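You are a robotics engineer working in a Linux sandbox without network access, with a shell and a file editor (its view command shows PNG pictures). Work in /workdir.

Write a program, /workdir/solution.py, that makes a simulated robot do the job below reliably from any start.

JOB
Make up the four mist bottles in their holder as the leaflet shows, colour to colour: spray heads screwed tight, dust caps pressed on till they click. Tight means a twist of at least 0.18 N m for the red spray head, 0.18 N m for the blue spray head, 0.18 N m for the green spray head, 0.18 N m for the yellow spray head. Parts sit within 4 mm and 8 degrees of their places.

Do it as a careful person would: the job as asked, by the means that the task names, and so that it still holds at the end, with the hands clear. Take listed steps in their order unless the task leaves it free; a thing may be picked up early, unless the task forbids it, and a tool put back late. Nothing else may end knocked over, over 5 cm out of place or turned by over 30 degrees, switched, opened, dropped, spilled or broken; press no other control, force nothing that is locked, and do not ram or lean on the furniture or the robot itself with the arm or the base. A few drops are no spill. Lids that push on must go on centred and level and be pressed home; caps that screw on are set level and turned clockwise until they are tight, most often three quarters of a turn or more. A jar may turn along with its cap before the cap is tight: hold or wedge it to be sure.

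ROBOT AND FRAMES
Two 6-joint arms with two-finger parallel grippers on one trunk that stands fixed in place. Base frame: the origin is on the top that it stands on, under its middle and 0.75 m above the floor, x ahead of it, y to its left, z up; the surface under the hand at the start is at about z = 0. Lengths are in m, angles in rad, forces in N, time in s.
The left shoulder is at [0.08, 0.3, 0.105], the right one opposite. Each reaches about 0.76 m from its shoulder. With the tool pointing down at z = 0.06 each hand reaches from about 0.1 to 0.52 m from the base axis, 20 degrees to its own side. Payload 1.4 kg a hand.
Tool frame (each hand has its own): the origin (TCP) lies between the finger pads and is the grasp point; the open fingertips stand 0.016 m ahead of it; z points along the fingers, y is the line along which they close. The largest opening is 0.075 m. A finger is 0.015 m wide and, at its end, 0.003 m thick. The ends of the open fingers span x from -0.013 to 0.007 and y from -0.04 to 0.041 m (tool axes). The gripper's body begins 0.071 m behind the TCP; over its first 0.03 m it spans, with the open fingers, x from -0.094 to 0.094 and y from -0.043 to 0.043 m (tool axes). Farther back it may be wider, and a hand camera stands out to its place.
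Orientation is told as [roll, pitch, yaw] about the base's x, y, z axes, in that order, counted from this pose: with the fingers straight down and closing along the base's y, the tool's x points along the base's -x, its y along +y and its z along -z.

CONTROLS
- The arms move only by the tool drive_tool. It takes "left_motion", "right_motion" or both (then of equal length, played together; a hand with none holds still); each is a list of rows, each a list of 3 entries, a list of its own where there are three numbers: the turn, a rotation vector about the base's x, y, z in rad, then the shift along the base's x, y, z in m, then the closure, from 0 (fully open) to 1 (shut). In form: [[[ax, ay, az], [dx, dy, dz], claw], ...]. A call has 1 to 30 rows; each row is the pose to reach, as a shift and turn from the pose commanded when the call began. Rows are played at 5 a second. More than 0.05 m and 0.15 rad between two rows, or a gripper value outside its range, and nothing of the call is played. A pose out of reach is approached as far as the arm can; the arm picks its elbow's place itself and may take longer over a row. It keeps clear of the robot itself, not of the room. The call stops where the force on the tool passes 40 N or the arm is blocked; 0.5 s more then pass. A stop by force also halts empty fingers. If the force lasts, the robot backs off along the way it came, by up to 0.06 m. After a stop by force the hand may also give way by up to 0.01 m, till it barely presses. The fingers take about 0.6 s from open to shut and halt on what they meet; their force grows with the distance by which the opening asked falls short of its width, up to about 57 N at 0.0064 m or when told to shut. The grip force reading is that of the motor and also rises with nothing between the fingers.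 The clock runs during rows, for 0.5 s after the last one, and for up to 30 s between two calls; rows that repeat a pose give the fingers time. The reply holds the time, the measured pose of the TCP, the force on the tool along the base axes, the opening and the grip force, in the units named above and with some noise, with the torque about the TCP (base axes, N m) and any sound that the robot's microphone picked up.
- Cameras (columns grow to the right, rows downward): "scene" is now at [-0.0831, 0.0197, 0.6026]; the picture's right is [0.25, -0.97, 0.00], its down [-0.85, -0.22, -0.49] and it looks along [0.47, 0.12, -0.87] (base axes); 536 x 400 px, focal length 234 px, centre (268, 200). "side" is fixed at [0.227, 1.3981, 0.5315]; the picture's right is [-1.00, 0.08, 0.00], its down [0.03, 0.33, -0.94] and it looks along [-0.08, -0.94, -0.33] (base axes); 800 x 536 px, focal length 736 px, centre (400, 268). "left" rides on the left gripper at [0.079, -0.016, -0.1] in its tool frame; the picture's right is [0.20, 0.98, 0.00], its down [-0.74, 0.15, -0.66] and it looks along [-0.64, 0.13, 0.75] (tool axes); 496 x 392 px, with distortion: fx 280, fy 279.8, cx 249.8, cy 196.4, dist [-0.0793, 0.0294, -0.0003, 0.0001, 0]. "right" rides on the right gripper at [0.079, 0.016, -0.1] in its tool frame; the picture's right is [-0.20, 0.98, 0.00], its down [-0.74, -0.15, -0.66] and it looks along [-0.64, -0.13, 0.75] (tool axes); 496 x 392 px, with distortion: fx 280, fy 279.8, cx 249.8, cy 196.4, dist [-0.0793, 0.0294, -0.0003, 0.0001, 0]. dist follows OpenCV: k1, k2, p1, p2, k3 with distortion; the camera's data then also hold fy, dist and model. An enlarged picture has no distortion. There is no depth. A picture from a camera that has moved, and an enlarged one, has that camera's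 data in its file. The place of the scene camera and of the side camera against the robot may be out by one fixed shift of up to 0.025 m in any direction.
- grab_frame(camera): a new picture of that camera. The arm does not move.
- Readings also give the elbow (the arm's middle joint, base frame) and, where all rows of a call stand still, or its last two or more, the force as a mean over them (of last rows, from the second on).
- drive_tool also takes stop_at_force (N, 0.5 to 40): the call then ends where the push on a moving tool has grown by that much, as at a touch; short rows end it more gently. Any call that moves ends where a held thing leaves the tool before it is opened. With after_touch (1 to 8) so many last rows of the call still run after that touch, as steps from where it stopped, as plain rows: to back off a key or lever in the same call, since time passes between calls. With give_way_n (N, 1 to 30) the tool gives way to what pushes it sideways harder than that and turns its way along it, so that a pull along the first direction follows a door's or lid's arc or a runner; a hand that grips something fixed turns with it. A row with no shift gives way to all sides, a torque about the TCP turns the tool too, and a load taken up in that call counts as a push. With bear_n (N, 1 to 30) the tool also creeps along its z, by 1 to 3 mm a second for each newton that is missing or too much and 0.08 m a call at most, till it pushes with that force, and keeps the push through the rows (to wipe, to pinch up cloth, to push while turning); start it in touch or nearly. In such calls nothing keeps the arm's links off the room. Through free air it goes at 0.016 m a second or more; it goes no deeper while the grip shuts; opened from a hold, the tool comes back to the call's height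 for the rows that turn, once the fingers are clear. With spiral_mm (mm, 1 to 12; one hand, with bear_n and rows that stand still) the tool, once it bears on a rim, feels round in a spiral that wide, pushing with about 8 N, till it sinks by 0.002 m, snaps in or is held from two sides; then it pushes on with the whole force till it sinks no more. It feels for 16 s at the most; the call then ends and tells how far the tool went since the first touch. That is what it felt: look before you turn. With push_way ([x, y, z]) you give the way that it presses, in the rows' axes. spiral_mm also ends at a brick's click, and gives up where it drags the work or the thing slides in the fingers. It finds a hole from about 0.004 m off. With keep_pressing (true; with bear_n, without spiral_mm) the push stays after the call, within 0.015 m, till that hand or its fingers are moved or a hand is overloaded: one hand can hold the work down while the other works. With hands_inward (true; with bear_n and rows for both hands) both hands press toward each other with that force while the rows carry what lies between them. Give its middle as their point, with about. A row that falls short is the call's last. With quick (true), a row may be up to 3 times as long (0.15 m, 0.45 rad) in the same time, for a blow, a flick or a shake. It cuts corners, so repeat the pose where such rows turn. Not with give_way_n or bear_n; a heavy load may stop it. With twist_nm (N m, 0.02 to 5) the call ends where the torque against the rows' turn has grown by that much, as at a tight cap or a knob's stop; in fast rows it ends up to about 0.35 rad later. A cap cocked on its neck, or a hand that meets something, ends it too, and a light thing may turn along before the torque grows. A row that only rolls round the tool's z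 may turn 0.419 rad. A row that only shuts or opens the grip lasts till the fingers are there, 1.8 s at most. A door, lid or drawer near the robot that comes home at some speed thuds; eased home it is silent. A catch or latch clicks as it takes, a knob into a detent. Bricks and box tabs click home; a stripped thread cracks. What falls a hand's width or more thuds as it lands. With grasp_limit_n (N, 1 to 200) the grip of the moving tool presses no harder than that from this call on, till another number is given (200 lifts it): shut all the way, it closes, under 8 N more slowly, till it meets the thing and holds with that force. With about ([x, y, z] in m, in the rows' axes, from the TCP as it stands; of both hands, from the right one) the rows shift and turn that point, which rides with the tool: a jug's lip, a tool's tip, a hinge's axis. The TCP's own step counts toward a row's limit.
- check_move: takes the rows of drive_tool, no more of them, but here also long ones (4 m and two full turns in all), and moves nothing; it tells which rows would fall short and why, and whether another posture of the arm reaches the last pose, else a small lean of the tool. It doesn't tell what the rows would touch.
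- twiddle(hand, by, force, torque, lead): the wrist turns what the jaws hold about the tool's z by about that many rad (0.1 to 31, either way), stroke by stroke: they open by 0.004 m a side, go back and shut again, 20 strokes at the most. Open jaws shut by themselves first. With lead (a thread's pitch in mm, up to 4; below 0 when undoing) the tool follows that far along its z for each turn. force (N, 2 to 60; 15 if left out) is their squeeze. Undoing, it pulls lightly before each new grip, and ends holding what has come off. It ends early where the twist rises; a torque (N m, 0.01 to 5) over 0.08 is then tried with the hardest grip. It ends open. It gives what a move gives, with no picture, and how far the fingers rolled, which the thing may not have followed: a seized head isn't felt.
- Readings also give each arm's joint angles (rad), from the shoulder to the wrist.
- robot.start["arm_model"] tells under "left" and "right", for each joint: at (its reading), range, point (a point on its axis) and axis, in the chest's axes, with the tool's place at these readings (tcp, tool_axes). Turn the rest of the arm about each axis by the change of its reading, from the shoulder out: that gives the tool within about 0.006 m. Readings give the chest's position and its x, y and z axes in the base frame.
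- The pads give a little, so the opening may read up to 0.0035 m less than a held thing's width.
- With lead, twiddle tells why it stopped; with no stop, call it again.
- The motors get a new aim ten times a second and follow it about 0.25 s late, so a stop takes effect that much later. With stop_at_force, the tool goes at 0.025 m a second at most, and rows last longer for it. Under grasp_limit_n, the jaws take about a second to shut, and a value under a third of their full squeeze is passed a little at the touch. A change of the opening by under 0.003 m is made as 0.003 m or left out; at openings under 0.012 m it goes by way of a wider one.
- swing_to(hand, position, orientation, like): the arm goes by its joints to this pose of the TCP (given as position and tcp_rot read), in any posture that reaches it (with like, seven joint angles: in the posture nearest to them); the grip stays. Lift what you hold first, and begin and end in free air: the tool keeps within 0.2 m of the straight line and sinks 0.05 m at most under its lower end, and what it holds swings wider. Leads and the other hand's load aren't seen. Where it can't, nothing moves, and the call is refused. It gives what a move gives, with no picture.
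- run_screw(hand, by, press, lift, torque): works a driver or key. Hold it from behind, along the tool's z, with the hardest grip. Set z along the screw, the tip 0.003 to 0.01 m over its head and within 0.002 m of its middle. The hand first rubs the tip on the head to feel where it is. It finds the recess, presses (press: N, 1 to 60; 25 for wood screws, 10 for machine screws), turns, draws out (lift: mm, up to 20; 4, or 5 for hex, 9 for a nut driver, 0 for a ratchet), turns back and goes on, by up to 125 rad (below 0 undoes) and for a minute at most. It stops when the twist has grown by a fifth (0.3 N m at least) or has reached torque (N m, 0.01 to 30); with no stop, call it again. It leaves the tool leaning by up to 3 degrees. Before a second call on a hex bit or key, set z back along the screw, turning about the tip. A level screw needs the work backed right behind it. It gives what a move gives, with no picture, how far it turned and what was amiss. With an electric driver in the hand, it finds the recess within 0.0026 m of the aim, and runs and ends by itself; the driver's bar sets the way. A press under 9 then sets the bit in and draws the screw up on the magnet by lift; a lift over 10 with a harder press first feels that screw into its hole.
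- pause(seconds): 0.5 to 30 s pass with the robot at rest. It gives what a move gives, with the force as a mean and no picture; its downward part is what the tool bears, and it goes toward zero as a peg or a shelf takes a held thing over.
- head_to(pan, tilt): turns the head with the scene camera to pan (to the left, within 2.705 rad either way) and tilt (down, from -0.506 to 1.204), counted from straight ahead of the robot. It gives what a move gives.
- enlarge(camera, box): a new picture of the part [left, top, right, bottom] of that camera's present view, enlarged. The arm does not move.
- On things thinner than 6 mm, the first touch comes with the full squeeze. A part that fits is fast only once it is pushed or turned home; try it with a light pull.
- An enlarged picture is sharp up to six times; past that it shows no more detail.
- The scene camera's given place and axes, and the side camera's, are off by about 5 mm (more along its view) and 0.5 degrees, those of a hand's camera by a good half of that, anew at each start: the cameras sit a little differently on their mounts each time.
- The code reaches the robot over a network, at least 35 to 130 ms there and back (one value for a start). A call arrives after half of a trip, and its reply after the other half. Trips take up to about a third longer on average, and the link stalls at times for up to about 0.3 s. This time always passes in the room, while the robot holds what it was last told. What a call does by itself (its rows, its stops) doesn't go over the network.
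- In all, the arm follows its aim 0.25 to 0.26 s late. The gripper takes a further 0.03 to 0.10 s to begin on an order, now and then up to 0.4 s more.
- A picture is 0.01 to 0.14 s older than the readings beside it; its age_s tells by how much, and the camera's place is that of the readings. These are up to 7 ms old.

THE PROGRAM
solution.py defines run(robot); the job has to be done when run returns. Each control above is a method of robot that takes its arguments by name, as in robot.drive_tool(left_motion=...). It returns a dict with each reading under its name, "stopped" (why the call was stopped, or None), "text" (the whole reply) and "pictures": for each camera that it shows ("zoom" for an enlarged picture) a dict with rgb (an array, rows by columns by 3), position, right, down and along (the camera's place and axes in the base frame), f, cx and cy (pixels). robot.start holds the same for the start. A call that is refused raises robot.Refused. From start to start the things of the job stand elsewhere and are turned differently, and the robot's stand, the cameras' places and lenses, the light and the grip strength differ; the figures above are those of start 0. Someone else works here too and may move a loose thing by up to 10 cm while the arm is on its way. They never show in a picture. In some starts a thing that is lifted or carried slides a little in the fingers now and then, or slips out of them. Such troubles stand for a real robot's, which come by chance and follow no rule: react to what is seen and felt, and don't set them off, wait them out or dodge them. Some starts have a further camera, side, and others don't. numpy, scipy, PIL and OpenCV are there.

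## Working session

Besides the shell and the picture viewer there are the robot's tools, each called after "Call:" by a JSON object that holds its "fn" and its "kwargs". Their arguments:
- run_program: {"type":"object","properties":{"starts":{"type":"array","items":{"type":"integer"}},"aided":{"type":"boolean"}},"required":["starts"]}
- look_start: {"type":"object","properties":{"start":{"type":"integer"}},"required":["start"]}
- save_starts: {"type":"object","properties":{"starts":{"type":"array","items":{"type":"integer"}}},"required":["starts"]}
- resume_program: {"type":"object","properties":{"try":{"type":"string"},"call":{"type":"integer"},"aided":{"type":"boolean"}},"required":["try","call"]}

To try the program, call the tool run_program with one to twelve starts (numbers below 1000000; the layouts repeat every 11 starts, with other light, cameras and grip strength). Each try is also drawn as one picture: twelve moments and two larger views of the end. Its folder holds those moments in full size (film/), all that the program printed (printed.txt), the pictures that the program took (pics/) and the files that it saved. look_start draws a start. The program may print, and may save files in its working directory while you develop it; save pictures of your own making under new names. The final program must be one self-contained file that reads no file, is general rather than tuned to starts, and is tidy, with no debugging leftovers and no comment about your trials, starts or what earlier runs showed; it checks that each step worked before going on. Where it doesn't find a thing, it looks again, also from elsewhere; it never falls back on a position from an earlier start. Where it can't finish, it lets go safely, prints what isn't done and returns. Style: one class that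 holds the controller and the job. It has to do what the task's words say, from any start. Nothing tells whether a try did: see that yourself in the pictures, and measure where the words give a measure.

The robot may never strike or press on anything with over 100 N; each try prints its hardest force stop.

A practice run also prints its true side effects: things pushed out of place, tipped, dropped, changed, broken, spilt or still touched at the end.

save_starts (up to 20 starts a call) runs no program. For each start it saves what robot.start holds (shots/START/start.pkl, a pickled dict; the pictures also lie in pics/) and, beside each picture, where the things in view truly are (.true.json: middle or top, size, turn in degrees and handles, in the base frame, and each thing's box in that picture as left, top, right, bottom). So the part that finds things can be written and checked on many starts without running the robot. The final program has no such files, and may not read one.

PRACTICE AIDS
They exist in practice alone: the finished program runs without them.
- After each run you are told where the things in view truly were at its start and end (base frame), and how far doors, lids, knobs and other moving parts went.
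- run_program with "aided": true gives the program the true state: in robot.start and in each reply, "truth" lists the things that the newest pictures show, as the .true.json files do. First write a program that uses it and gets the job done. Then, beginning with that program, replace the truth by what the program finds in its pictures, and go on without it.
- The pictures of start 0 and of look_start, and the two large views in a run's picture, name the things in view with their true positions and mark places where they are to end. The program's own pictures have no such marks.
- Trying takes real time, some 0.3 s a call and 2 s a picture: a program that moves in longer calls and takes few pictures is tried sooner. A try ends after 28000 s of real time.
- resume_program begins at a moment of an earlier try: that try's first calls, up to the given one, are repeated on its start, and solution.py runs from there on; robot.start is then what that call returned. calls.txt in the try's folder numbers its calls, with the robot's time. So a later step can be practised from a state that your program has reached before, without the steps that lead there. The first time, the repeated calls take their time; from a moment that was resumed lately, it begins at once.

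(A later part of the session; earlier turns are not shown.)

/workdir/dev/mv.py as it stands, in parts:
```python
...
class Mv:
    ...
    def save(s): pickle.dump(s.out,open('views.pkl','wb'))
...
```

Call:
{"fn": "run_program", "kwargs": {"starts": [133,134,135,136,137,138,139,140,141,142,143]}}

```text
start 133: the program ran to its end; ended at 2145 s after 1479 calls; force stops 0; side effects: none; picture: runs/057_start133/film.png
truly, at the start (base frame, m): bottle holder middle [0.282, -0.167, 0.02], turned 10.0 degrees; red mist bottle middle [0.159, -0.062, 0.068], turned -15.0 degrees; dip tube middle [0.369, -0.389, 0.077], turned -87.0 degrees; blue mist bottle middle [0.251, 0.257, 0.068], turned 1.0 degrees; dip tube middle [0.372, -0.437, 0.077], turned -87.0 degrees; green mist bottle middle [0.378, 0.07, 0.068], turned 14.0 degrees; dip tube middle [0.375, -0.485, 0.077], turned -87.0 degrees; yellow mist bottle middle [0.247, 0.167, 0.068], turned 8.0 degrees; dip tube middle [0.378, -0.533, 0.077], turned -87.0 degrees; red spray head middle [0.281, -0.479, 0.013], turned 87.0 degrees; red dust cap middle [0.281, -0.546, 0.012], turned 173.0 degrees; blue spray head middle [0.077, -0.587, 0.013], turned -102.0 degrees; blue dust cap middle [0.272, -0.65, 0.012], turned -162.0 degrees; green spray head middle [0.236, -0.294, 0.013], turned -119.0 degrees; green dust cap middle [0.229, -0.383, 0.012], turned -112.0 degrees; yellow spray head middle [0.498, -0.497, 0.013], turned -48.0 degrees
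truly, at the end (base frame, m): bottle holder middle [0.282, -0.167, 0.02], turned 9.0 degrees; red mist bottle middle [0.17, -0.185, 0.073], turned -63.0 degrees; dip tube middle [0.32, -0.161, 0.09], turned -128.0 degrees; blue mist bottle middle [0.245, -0.173, 0.073], turned -179.0 degrees; dip tube middle [0.396, -0.147, 0.09], turned -92.0 degrees; green mist bottle middle [0.32, -0.16, 0.073], turned -131.0 degrees; dip tube middle [0.17, -0.184, 0.09], turned 179.0 degrees; yellow mist bottle middle [0.395, -0.147, 0.073], turned -140.0 degrees; dip tube middle [0.245, -0.172, 0.09], turned -77.0 degrees; red spray head middle [0.17, -0.185, 0.147], turned -139.0 degrees; red dust cap middle [0.17, -0.185, 0.159], turned 11.0 degrees; blue spray head middle [0.245, -0.173, 0.147], turned 26.0 degrees; blue dust cap middle [0.245, -0.173, 0.159], turned 166.0 degrees; green spray head middle [0.32, -0.16, 0.147], turned -11.0 degrees; green dust cap middle [0.32, -0.16, 0.159], turned 25.0 degrees; yellow spray head middle [0.395, -0.147, 0.147], turned -119.0 degrees
All four bottles are made up.

start 134: the program ran to its end; ended at 2167 s after 1445 calls; force stops 0; side effects: none; picture: runs/057_start134/film.png
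truly, at the start (base frame, m): bottle holder middle [0.285, -0.228, 0.02], turned -85.0 degrees; red mist bottle middle [0.125, -0.094, 0.068], turned 108.0 degrees; dip tube middle [0.351, -0.504, 0.077], turned -93.0 degrees; blue mist bottle middle [0.246, 0.053, 0.068], turned -77.0 degrees; dip tube middle [0.348, -0.552, 0.077], turned -93.0 degrees; green mist bottle middle [0.082, 0.093, 0.068], turned -55.0 degrees; dip tube middle [0.346, -0.6, 0.077], turned -93.0 degrees; yellow mist bottle middle [0.129, 0.022, 0.023], turned 2.0 degrees; dip tube middle [0.343, -0.648, 0.077], turned -93.0 degrees; red spray head middle [0.428, -0.611, 0.013], turned -129.0 degrees; red dust cap middle [0.202, -0.399, 0.012], turned -11.0 degrees; blue spray head middle [0.195, -0.633, 0.013], turned 9.0 degrees; blue dust cap middle [0.142, -0.189, 0.012], turned 95.0 degrees; green spray head middle [0.359, -0.738, 0.013], turned 146.0 degrees; green dust cap middle [0.208, -0.536, 0.012], turned -168.0 degrees; yellow spray head middle [0.1, -0.441, 0.013], turned -132.0 degrees
truly, at the end (base frame, m): bottle holder middle [0.286, -0.228, 0.02], turned -85.0 degrees; red mist bottle middle [0.276, -0.113, 0.073], turned 54.0 degrees; dip tube middle [0.283, -0.189, 0.09], turned -108.0 degrees; blue mist bottle middle [0.283, -0.189, 0.073], turned -150.0 degrees; dip tube middle [0.277, -0.113, 0.09], turned -70.0 degrees; green mist bottle middle [0.29, -0.265, 0.073], turned 180.0 degrees; dip tube middle [0.291, -0.265, 0.09], turned -118.0 degrees; yellow mist bottle middle [0.297, -0.341, 0.073], turned 37.0 degrees; dip tube middle [0.297, -0.342, 0.09], turned -150.0 degrees; red spray head middle [0.276, -0.113, 0.147], turned -75.0 degrees; red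 dust cap middle [0.276, -0.113, 0.159], turned 108.0 degrees; blue spray head middle [0.283, -0.189, 0.147], turned -26.0 degrees; blue dust cap middle [0.283, -0.189, 0.159], turned 84.0 degrees; green spray head middle [0.29, -0.265, 0.147], turned -76.0 degrees; green dust cap middle [0.29, -0.265, 0.159], turned 72.0 degrees; yellow spray head middle [0.297, -0.341, 0.147], turned -38.0 degrees
All four bottles are made up.

start 135: the program ran to its end; ended at 2250 s after 1545 calls; force stops 1, the hardest at 40 N; side effects: none; picture: runs/057_start135/film.png
truly, at the start (base frame, m): bottle holder middle [0.282, 0.17, 0.02], turned -90.0 degrees; red mist bottle middle [0.213, 0.406, 0.068], turned 157.0 degrees; dip tube middle [0.369, -0.08, 0.077], turned -84.0 degrees; blue mist bottle middle [0.367, 0.243, 0.068], turned -170.0 degrees; dip tube middle [0.375, -0.128, 0.077], turned -84.0 degrees; green mist bottle middle [0.312, 0.494, 0.068], turned -66.0 degrees; dip tube middle [0.38, -0.176, 0.077], turned -84.0 degrees; yellow mist bottle middle [0.264, 0.591, 0.068], turned -174.0 degrees; dip tube middle [0.386, -0.224, 0.077], turned -84.0 degrees; red spray head middle [0.136, 0.17, 0.013], turned -20.0 degrees; red dust cap middle [0.392, 0.156, 0.012], turned 84.0 degrees; blue spray head middle [0.456, -0.118, 0.013], turned -30.0 degrees; blue dust cap middle [0.204, 0.125, 0.012], turned 174.0 degrees; green spray head middle [0.159, -0.325, 0.013], turned 138.0 degrees; green dust cap middle [0.371, 0.084, 0.012], turned -169.0 degrees; yellow spray head middle [0.055, -0.085, 0.013], turned -10.0 degrees
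truly, at the end (base frame, m): bottle holder middle [0.283, 0.17, 0.02], turned -91.0 degrees; red mist bottle middle [0.285, 0.283, 0.073], turned 45.0 degrees; blue mist bottle middle [0.285, 0.207, 0.073], turned 82.0 degrees; dip tube middle [0.285, 0.207, 0.09], turned -106.0 degrees; green mist bottle middle [0.284, 0.132, 0.073], turned 157.0 degrees; dip tube middle [0.283, 0.055, 0.09], turned -133.0 degrees; yellow mist bottle middle [0.283, 0.055, 0.073], turned 41.0 degrees; dip tube middle [0.286, 0.282, 0.09], turned -71.0 degrees; red spray head middle [0.285, 0.283, 0.147], turned 9.0 degrees; red dust cap middle [0.285, 0.283, 0.159], turned 112.0 degrees; blue spray head middle [0.285, 0.207, 0.147], turned -64.0 degrees; blue dust cap middle [0.285, 0.207, 0.159], turned 115.0 degrees; green spray head middle [0.284, 0.132, 0.147], turned -34.0 degrees; green dust cap middle [0.284, 0.132, 0.159], turned 107.0 degrees; yellow spray head middle [0.283, 0.055, 0.147], turned 39.0 degrees; yellow dust cap middle [0.283, 0.055, 0.159], turned 94.0 degrees
All four bottles are made up.

start 136: the program ran to its end; ended at 2156 s after 1451 calls; force stops 0; side effects: none; picture: runs/057_start136/film.png
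truly, at the start (base frame, m): bottle holder middle [0.274, 0.053, 0.02], turned -89.0 degrees; red mist bottle middle [0.236, 0.256, 0.068], turned 88.0 degrees; dip tube middle [0.359, -0.231, 0.077], turned -92.0 degrees; blue mist bottle middle [0.406, 0.037, 0.068], turned 10.0 degrees; dip tube middle [0.357, -0.279, 0.077], turned -92.0 degrees; green mist bottle middle [0.188, 0.425, 0.068], turned -2.0 degrees; dip tube middle [0.356, -0.327, 0.077], turned -92.0 degrees; yellow mist bottle middle [0.138, 0.102, 0.068], turned 103.0 degrees; dip tube middle [0.355, -0.375, 0.077], turned -92.0 degrees; red spray head middle [0.367, -0.142, 0.013], turned -163.0 degrees; red dust cap middle [0.246, -0.158, 0.012], turned -141.0 degrees; blue spray head middle [0.461, -0.207, 0.013], turned -106.0 degrees; blue dust cap middle [0.044, -0.141, 0.012], turned 169.0 degrees; green spray head middle [0.144, 0.029, 0.013], turned -70.0 degrees; green dust cap middle [0.166, -0.341, 0.012], turned 113.0 degrees; yellow spray head middle [0.412, -0.055, 0.013], turned -74.0 degrees
truly, at the end (base frame, m): bottle holder middle [0.275, 0.053, 0.02], turned -90.0 degrees; red mist bottle middle [0.276, 0.166, 0.073], turned -21.0 degrees; dip tube middle [0.275, -0.06, 0.09], turned 169.0 degrees; blue mist bottle middle [0.277, 0.09, 0.073], turned -55.0 degrees; dip tube middle [0.277, 0.015, 0.09], turned -117.0 degrees; green mist bottle middle [0.277, 0.015, 0.073], turned -159.0 degrees; dip tube middle [0.277, 0.165, 0.09], turned -78.0 degrees; yellow mist bottle middle [0.276, -0.06, 0.073], turned 33.0 degrees; dip tube middle [0.277, 0.089, 0.09], turned -86.0 degrees; red spray head middle [0.276, 0.166, 0.147], turned -34.0 degrees; red dust cap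 middle [0.276, 0.166, 0.159], turned 96.0 degrees; blue spray head middle [0.277, 0.09, 0.147], turned -72.0 degrees; blue dust cap middle [0.277, 0.09, 0.159], turned 115.0 degrees; green spray head middle [0.277, 0.015, 0.147], turned -81.0 degrees; green dust cap middle [0.277, 0.015, 0.159], turned 61.0 degrees; yellow spray head middle [0.276, -0.06, 0.147], turned -90.0 degrees
All four bottles are made up.

start 137: the program ran to its end; ended at 2075 s after 1390 calls; force stops 0; side effects: none; picture: runs/057_start137/film.png
truly, at the start (base frame, m): bottle holder middle [0.324, 0.195, 0.02], turned 89.0 degrees; red mist bottle middle [0.298, 0.414, 0.068], turned -153.0 degrees; dip tube middle [0.433, -0.085, 0.077], turned -90.0 degrees; blue mist bottle middle [0.09, 0.157, 0.068], turned -154.0 degrees; dip tube middle [0.433, -0.133, 0.077], turned -90.0 degrees; green mist bottle middle [0.192, 0.491, 0.068], turned 122.0 degrees; dip tube middle [0.434, -0.182, 0.077], turned -89.0 degrees; yellow mist bottle middle [0.418, 0.419, 0.068], turned 122.0 degrees; dip tube middle [0.433, -0.229, 0.077], turned -90.0 degrees; red spray head middle [0.424, 0.051, 0.013], turned -125.0 degrees; red dust cap middle [0.26, -0.141, 0.012], turned 18.0 degrees; blue spray head middle [0.179, -0.136, 0.013], turned 156.0 degrees; blue dust cap middle [0.163, 0.112, 0.012], turned -126.0 degrees; green spray head middle [0.422, 0.162, 0.013], turned 91.0 degrees; green dust cap middle [0.22, 0.012, 0.012], turned -123.0 degrees; yellow spray head middle [0.156, 0.037, 0.013], turned 161.0 degrees
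truly, at the end (base frame, m): bottle holder middle [0.326, 0.196, 0.02], turned 89.0 degrees; red mist bottle middle [0.324, 0.081, 0.073], turned 84.0 degrees; dip tube middle [0.327, 0.235, 0.09], turned -125.0 degrees; blue mist bottle middle [0.325, 0.156, 0.073], turned 142.0 degrees; green mist bottle middle [0.327, 0.235, 0.073], turned -38.0 degrees; dip tube middle [0.324, 0.081, 0.09], turned -146.0 degrees; yellow mist bottle middle [0.329, 0.309, 0.073], turned 83.0 degrees; dip tube middle [0.33, 0.309, 0.09], turned -84.0 degrees; red spray head middle [0.324, 0.081, 0.147], turned -6.0 degrees; red dust cap middle [0.324, 0.081, 0.159], turned 148.0 degrees; blue spray head middle [0.325, 0.156, 0.147], turned -26.0 degrees; blue dust cap middle [0.326, 0.156, 0.16], turned 108.0 degrees; green spray head middle [0.327, 0.235, 0.147], turned -10.0 degrees; green dust cap middle [0.327, 0.235, 0.159], turned 108.0 degrees; yellow spray head middle [0.329, 0.309, 0.147], turned -87.0 degrees; yellow dust cap middle [0.329, 0.309, 0.159], turned 100.0 degrees
All four bottles are made up.

start 138: the program ran to its end; ended at 2227 s after 1493 calls; force stops 0; side effects: none; picture: runs/057_start138/film.png
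truly, at the start (base frame, m): bottle holder middle [0.361, 0.022, 0.02], turned 97.0 degrees; red mist bottle middle [0.223, 0.397, 0.068], turned -138.0 degrees; dip tube middle [0.381, -0.288, 0.077], turned -98.0 degrees; blue mist bottle middle [0.135, 0.037, 0.068], turned -118.0 degrees; dip tube middle [0.375, -0.336, 0.077], turned -98.0 degrees; green mist bottle middle [0.355, 0.25, 0.068], turned 53.0 degrees; dip tube middle [0.369, -0.383, 0.077], turned -98.0 degrees; yellow mist bottle middle [0.2, 0.125, 0.068], turned 179.0 degrees; dip tube middle [0.362, -0.431, 0.077], turned -98.0 degrees; red spray head middle [0.26, -0.172, 0.013], turned -180.0 degrees; red dust cap middle [0.293, -0.411, 0.012], turned 136.0 degrees; blue spray head middle [0.154, -0.226, 0.013], turned -77.0 degrees; blue dust cap middle [0.092, -0.033, 0.012], turned 102.0 degrees; green spray head middle [0.346, -0.216, 0.013], turned 35.0 degrees; green dust cap middle [0.136, -0.391, 0.012], turned 33.0 degrees; yellow spray head middle [0.486, -0.251, 0.013], turned -119.0 degrees
truly, at the end (base frame, m): bottle holder middle [0.362, 0.022, 0.02], turned 96.0 degrees; red mist bottle middle [0.375, -0.09, 0.073], turned 38.0 degrees; dip tube middle [0.376, -0.091, 0.09], turned -173.0 degrees; blue mist bottle middle [0.368, -0.015, 0.073], turned -146.0 degrees; dip tube middle [0.367, -0.014, 0.09], turned -120.0 degrees; green mist bottle middle [0.359, 0.06, 0.073], turned -56.0 degrees; dip tube middle [0.36, 0.061, 0.09], turned -110.0 degrees; yellow mist bottle middle [0.351, 0.136, 0.073], turned 109.0 degrees; dip tube middle [0.351, 0.135, 0.09], turned -161.0 degrees; red spray head middle [0.375, -0.09, 0.147], turned -69.0 degrees; red dust cap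 middle [0.375, -0.09, 0.16], turned 84.0 degrees; blue spray head middle [0.368, -0.015, 0.147], turned -64.0 degrees; blue dust cap middle [0.368, -0.015, 0.159], turned 81.0 degrees; green spray head middle [0.359, 0.06, 0.147], turned -80.0 degrees; green dust cap middle [0.359, 0.06, 0.159], turned 103.0 degrees; yellow spray head middle [0.351, 0.136, 0.147], turned -75.0 degrees
All four bottles are made up.

start 139: the program ran to its end; ended at 2149 s after 1485 calls; force stops 1, the hardest at 40 N; side effects: none; picture: runs/057_start139/film.png
truly, at the start (base frame, m): bottle holder middle [0.287, 0.288, 0.02], turned -92.0 degrees; red mist bottle middle [0.332, 0.682, 0.068], turned -36.0 degrees; dip tube middle [0.427, -0.003, 0.077], turned -87.0 degrees; blue mist bottle middle [0.299, 0.536, 0.068], turned -126.0 degrees; dip tube middle [0.429, -0.051, 0.077], turned -87.0 degrees; green mist bottle middle [0.09, 0.497, 0.068], turned 141.0 degrees; dip tube middle [0.431, -0.099, 0.077], turned -87.0 degrees; yellow mist bottle middle [0.203, 0.399, 0.068], turned -90.0 degrees; dip tube middle [0.433, -0.147, 0.077], turned -87.0 degrees; red spray head middle [0.189, 0.146, 0.013], turned 56.0 degrees; red dust cap middle [0.384, 0.126, 0.012], turned -23.0 degrees; blue spray head middle [0.134, -0.217, 0.013], turned -47.0 degrees; blue dust cap middle [0.38, 0.25, 0.012], turned 177.0 degrees; green spray head middle [0.096, 0.118, 0.013], turned -43.0 degrees; green dust cap middle [0.247, 0.053, 0.012], turned -166.0 degrees; yellow spray head middle [0.117, -0.005, 0.013], turned -21.0 degrees
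truly, at the end (base frame, m): bottle holder middle [0.288, 0.288, 0.02], turned -93.0 degrees; red mist bottle middle [0.294, 0.403, 0.073], turned 176.0 degrees; dip tube middle [0.286, 0.247, 0.09], turned 175.0 degrees; blue mist bottle middle [0.29, 0.328, 0.073], turned 176.0 degrees; dip tube middle [0.291, 0.327, 0.09], turned -67.0 degrees; green mist bottle middle [0.286, 0.248, 0.073], turned -146.0 degrees; dip tube middle [0.295, 0.404, 0.09], turned -108.0 degrees; yellow mist bottle middle [0.283, 0.174, 0.073], turned 81.0 degrees; dip tube middle [0.283, 0.173, 0.09], turned -80.0 degrees; red spray head middle [0.294, 0.403, 0.147], turned -117.0 degrees; red dust cap middle [0.294, 0.403, 0.159], turned 92.0 degrees; blue spray head middle [0.29, 0.328, 0.147], turned -14.0 degrees; blue dust cap middle [0.29, 0.328, 0.159], turned 52.0 degrees; green spray head middle [0.286, 0.248, 0.147], turned -109.0 degrees; green dust cap middle [0.286, 0.248, 0.159], turned 116.0 degrees; yellow spray head middle [0.283, 0.174, 0.147], turned -65.0 degrees
All four bottles are made up.

start 140: the program ran to its end; ended at 2031 s after 1312 calls; force stops 0; side effects: none; picture: runs/057_start140/film.png
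truly, at the start (base frame, m): bottle holder middle [0.282, -0.13, 0.02], turned -90.0 degrees; red mist bottle middle [0.426, -0.15, 0.068], turned 36.0 degrees; dip tube middle [0.309, -0.407, 0.077], turned -75.0 degrees; blue mist bottle middle [0.385, 0.135, 0.068], turned -85.0 degrees; dip tube middle [0.321, -0.453, 0.077], turned -75.0 degrees; green mist bottle middle [0.203, 0.188, 0.068], turned 53.0 degrees; dip tube middle [0.334, -0.5, 0.077], turned -75.0 degrees; yellow mist bottle middle [0.183, -0.132, 0.068], turned 96.0 degrees; dip tube middle [0.346, -0.546, 0.077], turned -75.0 degrees; red spray head middle [0.021, -0.569, 0.013], turned 132.0 degrees; red dust cap middle [0.54, -0.465, 0.012], turned 17.0 degrees; blue spray head middle [0.418, -0.283, 0.013], turned 117.0 degrees; blue dust cap middle [0.429, -0.221, 0.012], turned -145.0 degrees; green spray head middle [0.178, -0.202, 0.013], turned -102.0 degrees; green dust cap middle [0.315, -0.667, 0.012], turned 25.0 degrees; yellow spray head middle [0.185, -0.592, 0.013], turned -93.0 degrees
truly, at the end (base frame, m): bottle holder middle [0.282, -0.129, 0.02], turned -90.0 degrees; red mist bottle middle [0.283, -0.014, 0.073], turned 1.0 degrees; dip tube middle [0.284, -0.243, 0.09], turned -120.0 degrees; blue mist bottle middle [0.284, -0.091, 0.073], turned 156.0 degrees; dip tube middle [0.284, -0.091, 0.09], turned -86.0 degrees; green mist bottle middle [0.283, -0.167, 0.073], turned -58.0 degrees; dip tube middle [0.284, -0.166, 0.09], turned -81.0 degrees; yellow mist bottle middle [0.283, -0.243, 0.073], turned 22.0 degrees; dip tube middle [0.284, -0.014, 0.09], turned -50.0 degrees; red spray head middle [0.283, -0.014, 0.147], turned -42.0 degrees; red dust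 cap middle [0.283, -0.014, 0.159], turned 41.0 degrees; blue spray head middle [0.284, -0.091, 0.147], turned -77.0 degrees; blue dust cap middle [0.284, -0.091, 0.159], turned 119.0 degrees; green spray head middle [0.283, -0.167, 0.147], turned 9.0 degrees; green dust cap middle [0.283, -0.167, 0.159], turned 101.0 degrees; yellow spray head middle [0.283, -0.243, 0.147], turned -74.0 degrees
All four bottles are made up.

start 141: the program ran to its end; ended at 2119 s after 1466 calls; force stops 0; side effects: none; picture: runs/057_start141/film.png
truly, at the start (base frame, m): bottle holder middle [0.185, 0.505, 0.02], turned 175.0 degrees; red mist bottle middle [0.397, 0.55, 0.068], turned -145.0 degrees; dip tube middle [0.393, 0.106, 0.077], turned -89.0 degrees; blue mist bottle middle [0.293, 0.72, 0.068], turned -133.0 degrees; dip tube middle [0.394, 0.058, 0.077], turned -89.0 degrees; green mist bottle middle [0.211, 0.871, 0.068], turned 95.0 degrees; dip tube middle [0.395, 0.01, 0.077], turned -89.0 degrees; yellow mist bottle middle [0.087, 0.663, 0.068], turned 98.0 degrees; dip tube middle [0.396, -0.038, 0.077], turned -89.0 degrees; red spray head middle [0.232, 0.391, 0.013], turned -43.0 degrees; red dust cap middle [0.313, 0.345, 0.012], turned -156.0 degrees; blue spray head middle [0.167, -0.108, 0.013], turned -123.0 degrees; blue dust cap middle [0.169, 0.088, 0.012], turned -107.0 degrees; green spray head middle [0.362, 0.323, 0.013], turned 179.0 degrees; green dust cap middle [0.253, -0.003, 0.012], turned 51.0 degrees; yellow spray head middle [0.212, 0.198, 0.013], turned -80.0 degrees
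truly, at the end (base frame, m): bottle holder middle [0.185, 0.506, 0.02], turned 174.0 degrees; red mist bottle middle [0.299, 0.494, 0.073], turned 162.0 degrees; blue mist bottle middle [0.223, 0.503, 0.073], turned 132.0 degrees; dip tube middle [0.072, 0.518, 0.09], turned -15.0 degrees; green mist bottle middle [0.149, 0.511, 0.073], turned -43.0 degrees; dip tube middle [0.149, 0.511, 0.09], turned -60.0 degrees; yellow mist bottle middle [0.072, 0.517, 0.073], turned 0.0 degrees; dip tube middle [0.3, 0.495, 0.09], turned -71.0 degrees; red spray head middle [0.299, 0.494, 0.147], turned 64.0 degrees; red dust cap middle [0.299, 0.494, 0.159], turned 177.0 degrees; blue spray head middle [0.223, 0.503, 0.147], turned 36.0 degrees; blue dust cap middle [0.223, 0.503, 0.159], turned -178.0 degrees; green spray head middle [0.149, 0.511, 0.147], turned 23.0 degrees; green dust cap middle [0.149, 0.511, 0.159], turned -168.0 degrees; yellow dust cap middle [0.072, 0.517, 0.159], turned 135.0 degrees
All four bottles are made up.

start 142: the program ran to its end; ended at 2501 s after 1775 calls; force stops 4, the hardest at 40 N; side effects: none; picture: runs/057_start142/film.png
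truly, at the start (base frame, m): bottle holder middle [0.286, 0.22, 0.02], turned -29.0 degrees; red mist bottle middle [0.524, 0.554, 0.068], turned -59.0 degrees; dip tube middle [0.269, -0.036, 0.077], turned -150.0 degrees; blue mist bottle middle [0.584, 0.412, 0.068], turned 35.0 degrees; dip tube middle [0.228, -0.06, 0.077], turned -150.0 degrees; green mist bottle middle [0.643, 0.582, 0.068], turned -65.0 degrees; dip tube middle [0.186, -0.085, 0.077], turned -150.0 degrees; yellow mist bottle middle [0.501, 0.272, 0.068], turned 123.0 degrees; dip tube middle [0.145, -0.109, 0.077], turned -150.0 degrees; red spray head middle [0.281, -0.198, 0.013], turned -39.0 degrees; red dust cap middle [0.035, 0.103, 0.012], turned 168.0 degrees; blue spray head middle [0.018, -0.158, 0.013], turned 130.0 degrees; blue dust cap middle [0.099, 0.122, 0.012], turned 127.0 degrees; green spray head middle [0.054, -0.085, 0.013], turned 56.0 degrees; green dust cap middle [0.32, -0.107, 0.012], turned -88.0 degrees; yellow spray head middle [0.132, 0.184, 0.013], turned -172.0 degrees
truly, at the end (base frame, m): bottle holder middle [0.288, 0.22, 0.02], turned -30.0 degrees; red mist bottle middle [0.19, 0.276, 0.073], turned -166.0 degrees; dip tube middle [0.389, 0.163, 0.09], turned 119.0 degrees; blue mist bottle middle [0.256, 0.237, 0.073], turned -48.0 degrees; dip tube middle [0.257, 0.237, 0.09], turned 98.0 degrees; green mist bottle middle [0.323, 0.201, 0.073], turned 104.0 degrees; dip tube middle [0.19, 0.275, 0.09], turned 105.0 degrees; yellow mist bottle middle [0.389, 0.163, 0.073], turned 62.0 degrees; dip tube middle [0.322, 0.201, 0.09], turned 160.0 degrees; red spray head middle [0.19, 0.276, 0.147], turned -36.0 degrees; red dust cap middle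 [0.19, 0.276, 0.16], turned -161.0 degrees; blue spray head middle [0.256, 0.237, 0.147], turned -58.0 degrees; blue dust cap middle [0.256, 0.237, 0.16], turned 161.0 degrees; green spray head middle [0.323, 0.201, 0.147], turned -77.0 degrees; green dust cap middle [0.323, 0.201, 0.159], turned 114.0 degrees; yellow spray head middle [0.389, 0.163, 0.147], turned -21.0 degrees
All four bottles are made up.

start 143: the program ran to its end; ended at 2243 s after 1519 calls; force stops 0; side effects: none; picture: runs/057_start143/film.png
truly, at the start (base frame, m): bottle holder middle [0.321, 0.141, 0.02], turned -90.0 degrees; red mist bottle middle [0.12, 0.133, 0.068], turned -8.0 degrees; dip tube middle [0.404, -0.169, 0.077], turned -65.0 degrees; blue mist bottle middle [0.16, 0.603, 0.068], turned 49.0 degrees; dip tube middle [0.425, -0.212, 0.077], turned -65.0 degrees; green mist bottle middle [0.121, 0.4, 0.068], turned -137.0 degrees; dip tube middle [0.445, -0.256, 0.077], turned -65.0 degrees; yellow mist bottle middle [0.209, 0.262, 0.068], turned 36.0 degrees; dip tube middle [0.465, -0.299, 0.077], turned -65.0 degrees; red spray head middle [0.423, -0.023, 0.013], turned 131.0 degrees; red dust cap middle [0.244, -0.393, 0.012], turned 89.0 degrees; blue spray head middle [0.143, -0.389, 0.013], turned -119.0 degrees; blue dust cap middle [0.319, -0.331, 0.012], turned -140.0 degrees; green spray head middle [0.194, 0.025, 0.013], turned -9.0 degrees; green dust cap middle [0.26, -0.063, 0.012], turned 169.0 degrees; yellow spray head middle [0.161, -0.124, 0.013], turned 70.0 degrees
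truly, at the end (base frame, m): bottle holder middle [0.324, 0.141, 0.02], turned -90.0 degrees; red mist bottle middle [0.325, 0.254, 0.073], turned -44.0 degrees; blue mist bottle middle [0.325, 0.178, 0.073], turned -169.0 degrees; dip tube middle [0.325, 0.254, 0.09], turned -141.0 degrees; green mist bottle middle [0.325, 0.102, 0.073], turned 15.0 degrees; dip tube middle [0.325, 0.177, 0.09], turned -148.0 degrees; yellow mist bottle middle [0.324, 0.025, 0.073], turned -42.0 degrees; dip tube middle [0.324, 0.102, 0.09], turned -137.0 degrees; red spray head middle [0.325, 0.254, 0.147], turned 8.0 degrees; red dust cap middle [0.325, 0.254, 0.159], turned 115.0 degrees; blue spray head middle [0.325, 0.178, 0.147], turned -67.0 degrees; blue dust cap middle [0.325, 0.178, 0.159], turned 72.0 degrees; green spray head middle [0.325, 0.102, 0.147], turned -48.0 degrees; green dust cap middle [0.325, 0.102, 0.159], turned 114.0 degrees; yellow spray head middle [0.324, 0.025, 0.147], turned 22.0 degrees; yellow dust cap middle [0.324, 0.025, 0.159], turned 140.0 degrees
All four bottles are made up.
```

```bash
cd /workdir; cmp solution.py dev/final_v2.py && echo same; wc -l solution.py; ls runs | tail -15; ls runs/057_start133
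```

```text
same
2214 solution.py
056_start127
056_start128
056_start131
056_start132
057_start133
057_start134
057_start135
057_start136
057_start137
057_start138
057_start139
057_start140
057_start141
057_start142
057_start143
calls.txt
film
film.png
pics
printed.txt
solution.py
```

```bash
cd /workdir; ls runs/057_start133/film; python -c "
from PIL import Image
im=Image.open('runs/057_start133/film.png'); print(im.size)
import glob
for f in sorted(glob.glob('runs/057_start133/film/*.png')): print(f, Image.open(f).size)
"; for s in $(seq 133 143); do echo -n "$s: "; tail -2 runs/057_start$s/printed.txt | tr '\n' ' '; echo; done
```

```text
00_0s.png
01_59s.png
02_116s.png
03_212s.png
04_335s.png
05_519s.png
06_755s.png
07_929s.png
08_1142s.png
09_1490s.png
10_1831s.png
11_2145s.png
(1280, 1000)
runs/057_start133/film/00_0s.png (640, 400)
runs/057_start133/film/01_59s.png (640, 400)
runs/057_start133/film/02_116s.png (640, 400)
runs/057_start133/film/03_212s.png (640, 400)
runs/057_start133/film/04_335s.png (640, 400)
runs/057_start133/film/05_519s.png (640, 400)
runs/057_start133/film/06_755s.png (640, 400)
runs/057_start133/film/07_929s.png (640, 400)
runs/057_start133/film/08_1142s.png (640, 400)
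runs/057_start133/film/09_1490s.png (640, 400)
runs/057_start133/film/10_1831s.png (640, 400)
runs/057_start133/film/11_2145s.png (640, 400)
133: All four bottles are made up. 
134: All four bottles are made up. 
135: All four bottles are made up. 
136: All four bottles are made up. 
137: All four bottles are made up. 
138: All four bottles are made up. 
139: All four bottles are made up. 
140: All four bottles are made up. 
141: All four bottles are made up. 
142: All four bottles are made up. 
143: All four bottles are made up. 
```

View /workdir/runs/057_start133/film.png

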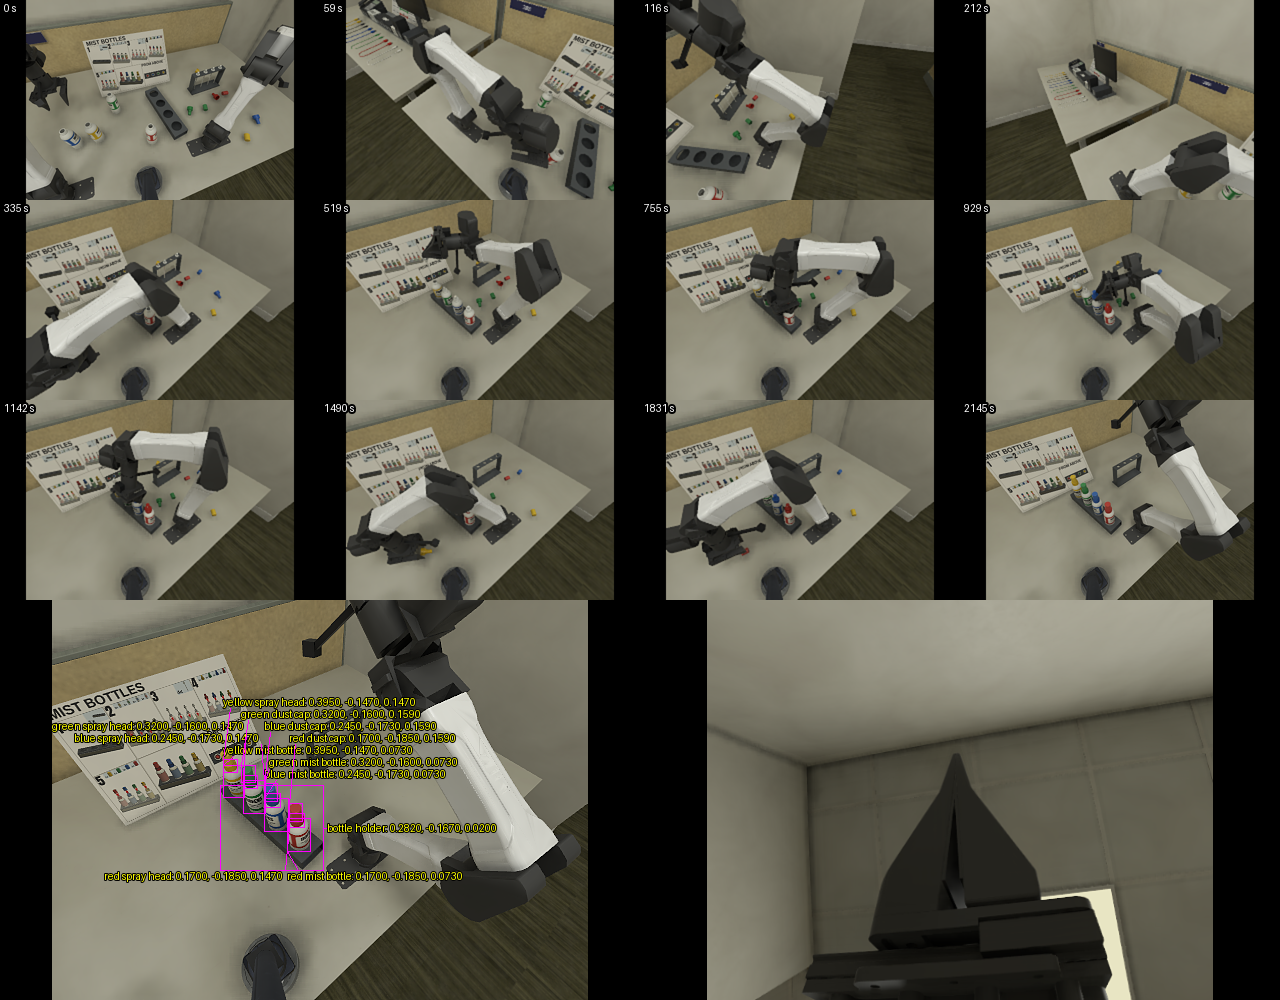

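```bash
cd /workdir; python - <<'E'
from PIL import Image, ImageDraw
import glob
S=list(range(133,144))
for part,ss in enumerate([S[:6],S[6:]]):
    sheet=Image.new('RGB',(536*3,400*2))
    for i,s in enumerate(ss):
        f=sorted(glob.glob(f'runs/057_start{s}/film/*.png'))[-1]
        im=Image.open(f).convert('RGB').crop((52,0,588,400))
        ImageDraw.Draw(im).text((4,4),str(s),fill=(255,255,0))
        sheet.paste(im,((i%3)*536,(i//3)*400))
    sheet.save(f'dev/end057_{part}.png')
E
ls runs/057_start133/pics | tail -8
```

```text
952_zoom.json
952_zoom.png
960_zoom.json
960_zoom.png
976_zoom.json
976_zoom.png
987_zoom.json
987_zoom.png
```

View /workdir/dev/end057_0.png

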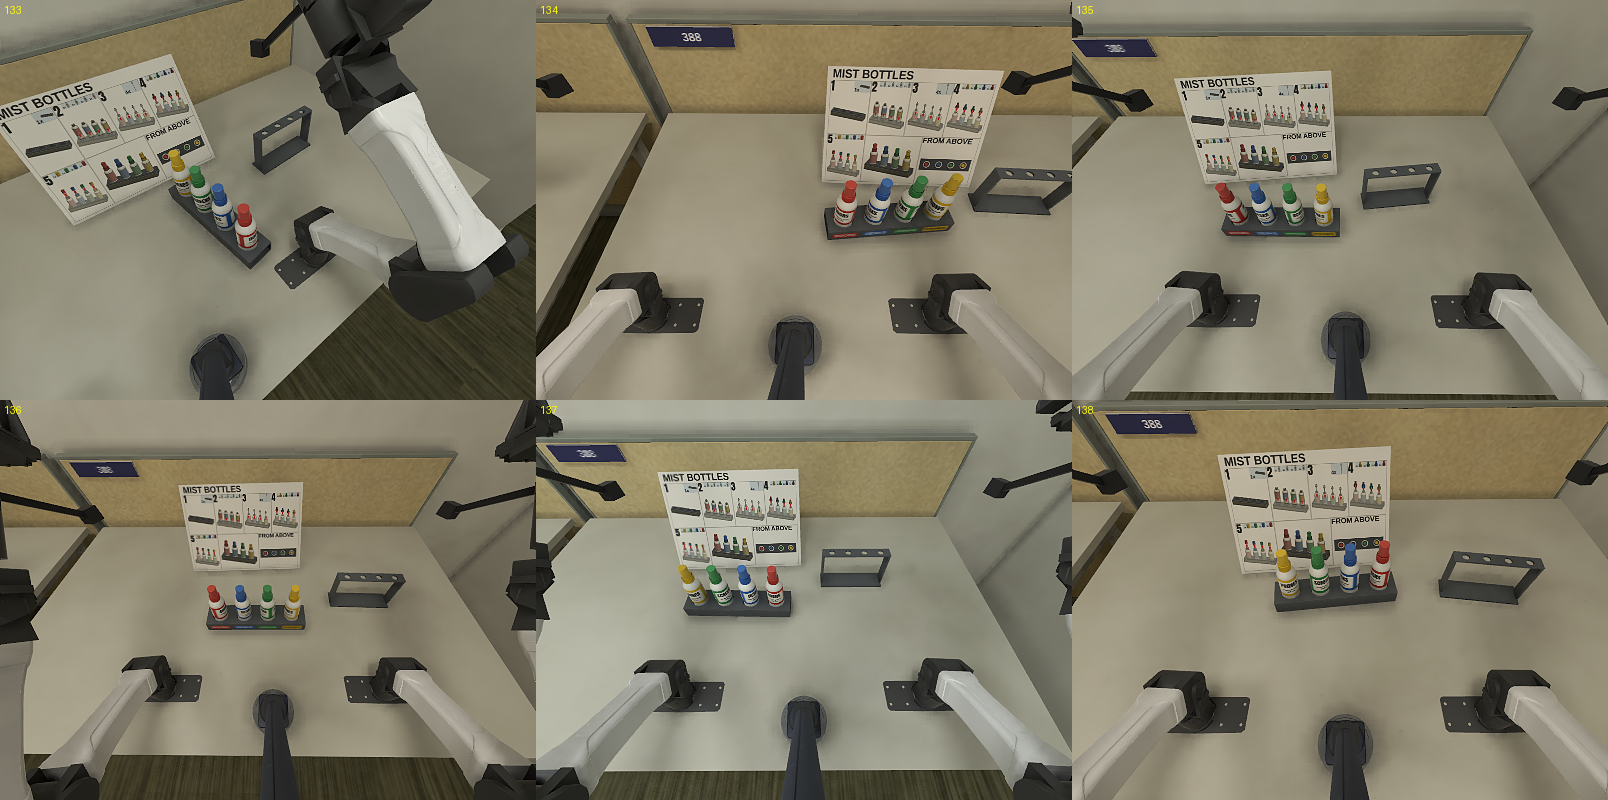

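View /workdir/dev/end057_1.png

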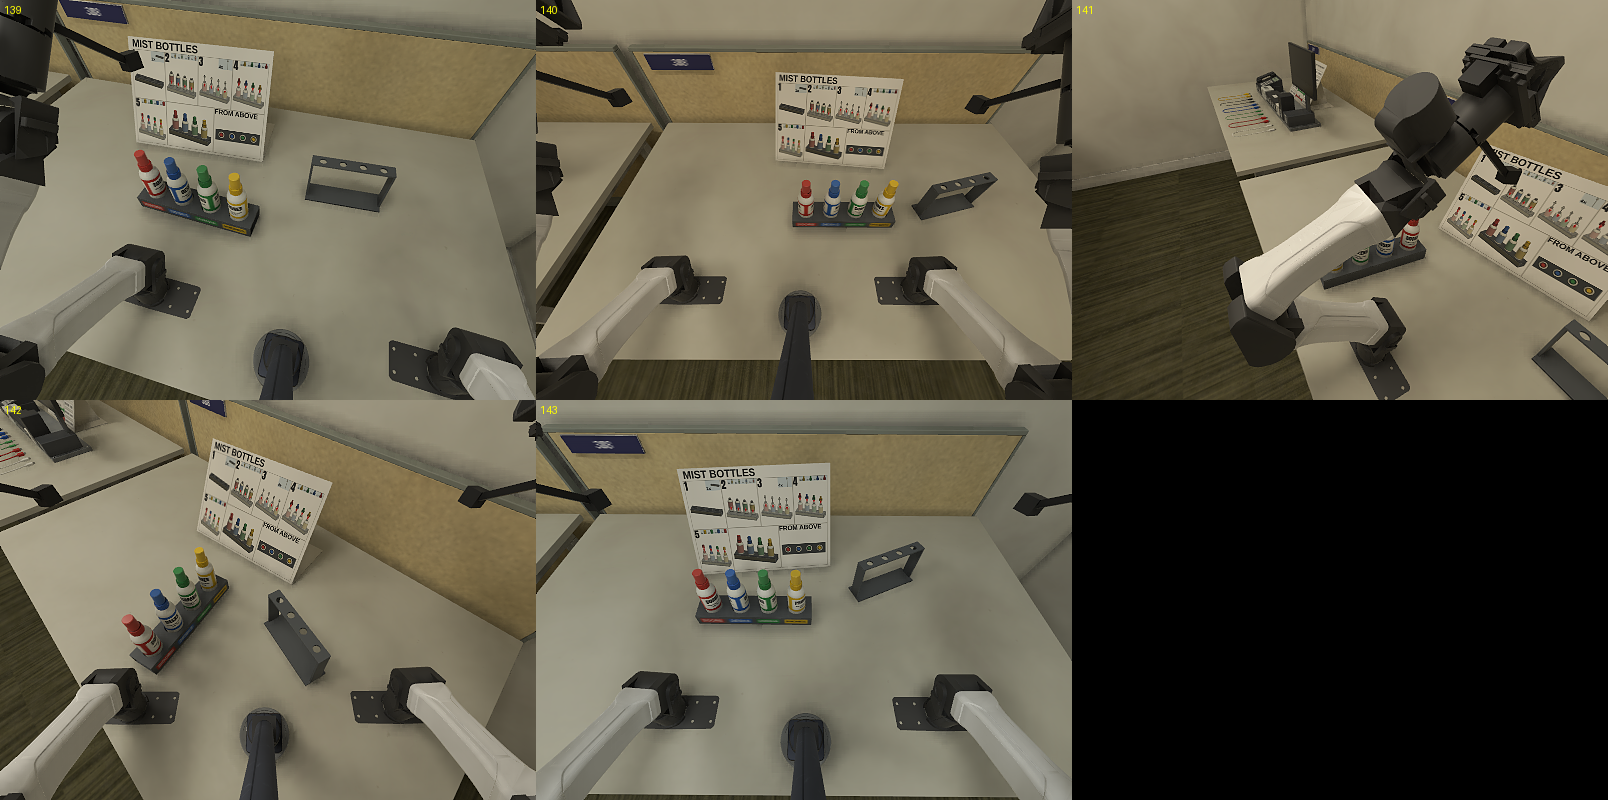

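```bash
cd /workdir; ls runs/057_start141/pics/*.png | sort -V | tail -12; tail -12 runs/057_start141/calls.txt | cut -c1-200; for s in $(seq 133 143); do echo -n "$s clicks: "; grep -ci click runs/057_start$s/calls.txt; done
python - <<'E'
from PIL import Image, ImageDraw
import glob,re,os
fs=sorted(glob.glob('/workdir/runs/057_start141/pics/*.png'),key=lambda f:int(os.path.basename(f).split('_')[0]))[-8:]
sheet=Image.new('RGB',(400*4,320*2))
for i,f in enumerate(fs):
    im=Image.open(f).convert('RGB'); im.thumbnail((400,320))
    ImageDraw.Draw(im).text((4,4),os.path.basename(f),fill=(255,0,255))
    sheet.paste(im,((i%4)*400,(i//4)*320))
sheet.save('/workdir/dev/end141.png')
E
```

```text
runs/057_start141/pics/1488_zoom.png
runs/057_start141/pics/1497_zoom.png
runs/057_start141/pics/1500_zoom.png
runs/057_start141/pics/1505_zoom.png
runs/057_start141/pics/1510_zoom.png
runs/057_start141/pics/1514_zoom.png
runs/057_start141/pics/1518_zoom.png
runs/057_start141/pics/1524_zoom.png
runs/057_start141/pics/1533_zoom.png
runs/057_start141/pics/1534_zoom.png
runs/057_start141/pics/1535_zoom.png
runs/057_start141/pics/1536_zoom.png
1455 2104.5 s drive_tool
1456 2105.5 s drive_tool
1457 2106.6 s drive_tool
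1458 2107.5 s drive_tool
1459 2109.7 s drive_tool
1460 2111.3 s drive_tool
1461 2112.7 s drive_tool
1462 2117.5 s drive_tool
1463 2117.6 s enlarge
1464 2118.2 s enlarge
1465 2118.8 s enlarge
1466 2119.4 s enlarge
133 clicks: 0
134 clicks: 0
135 clicks: 0
136 clicks: 0
137 clicks: 0
138 clicks: 0
139 clicks: 0
140 clicks: 0
141 clicks: 0
142 clicks: 0
143 clicks: 0
```

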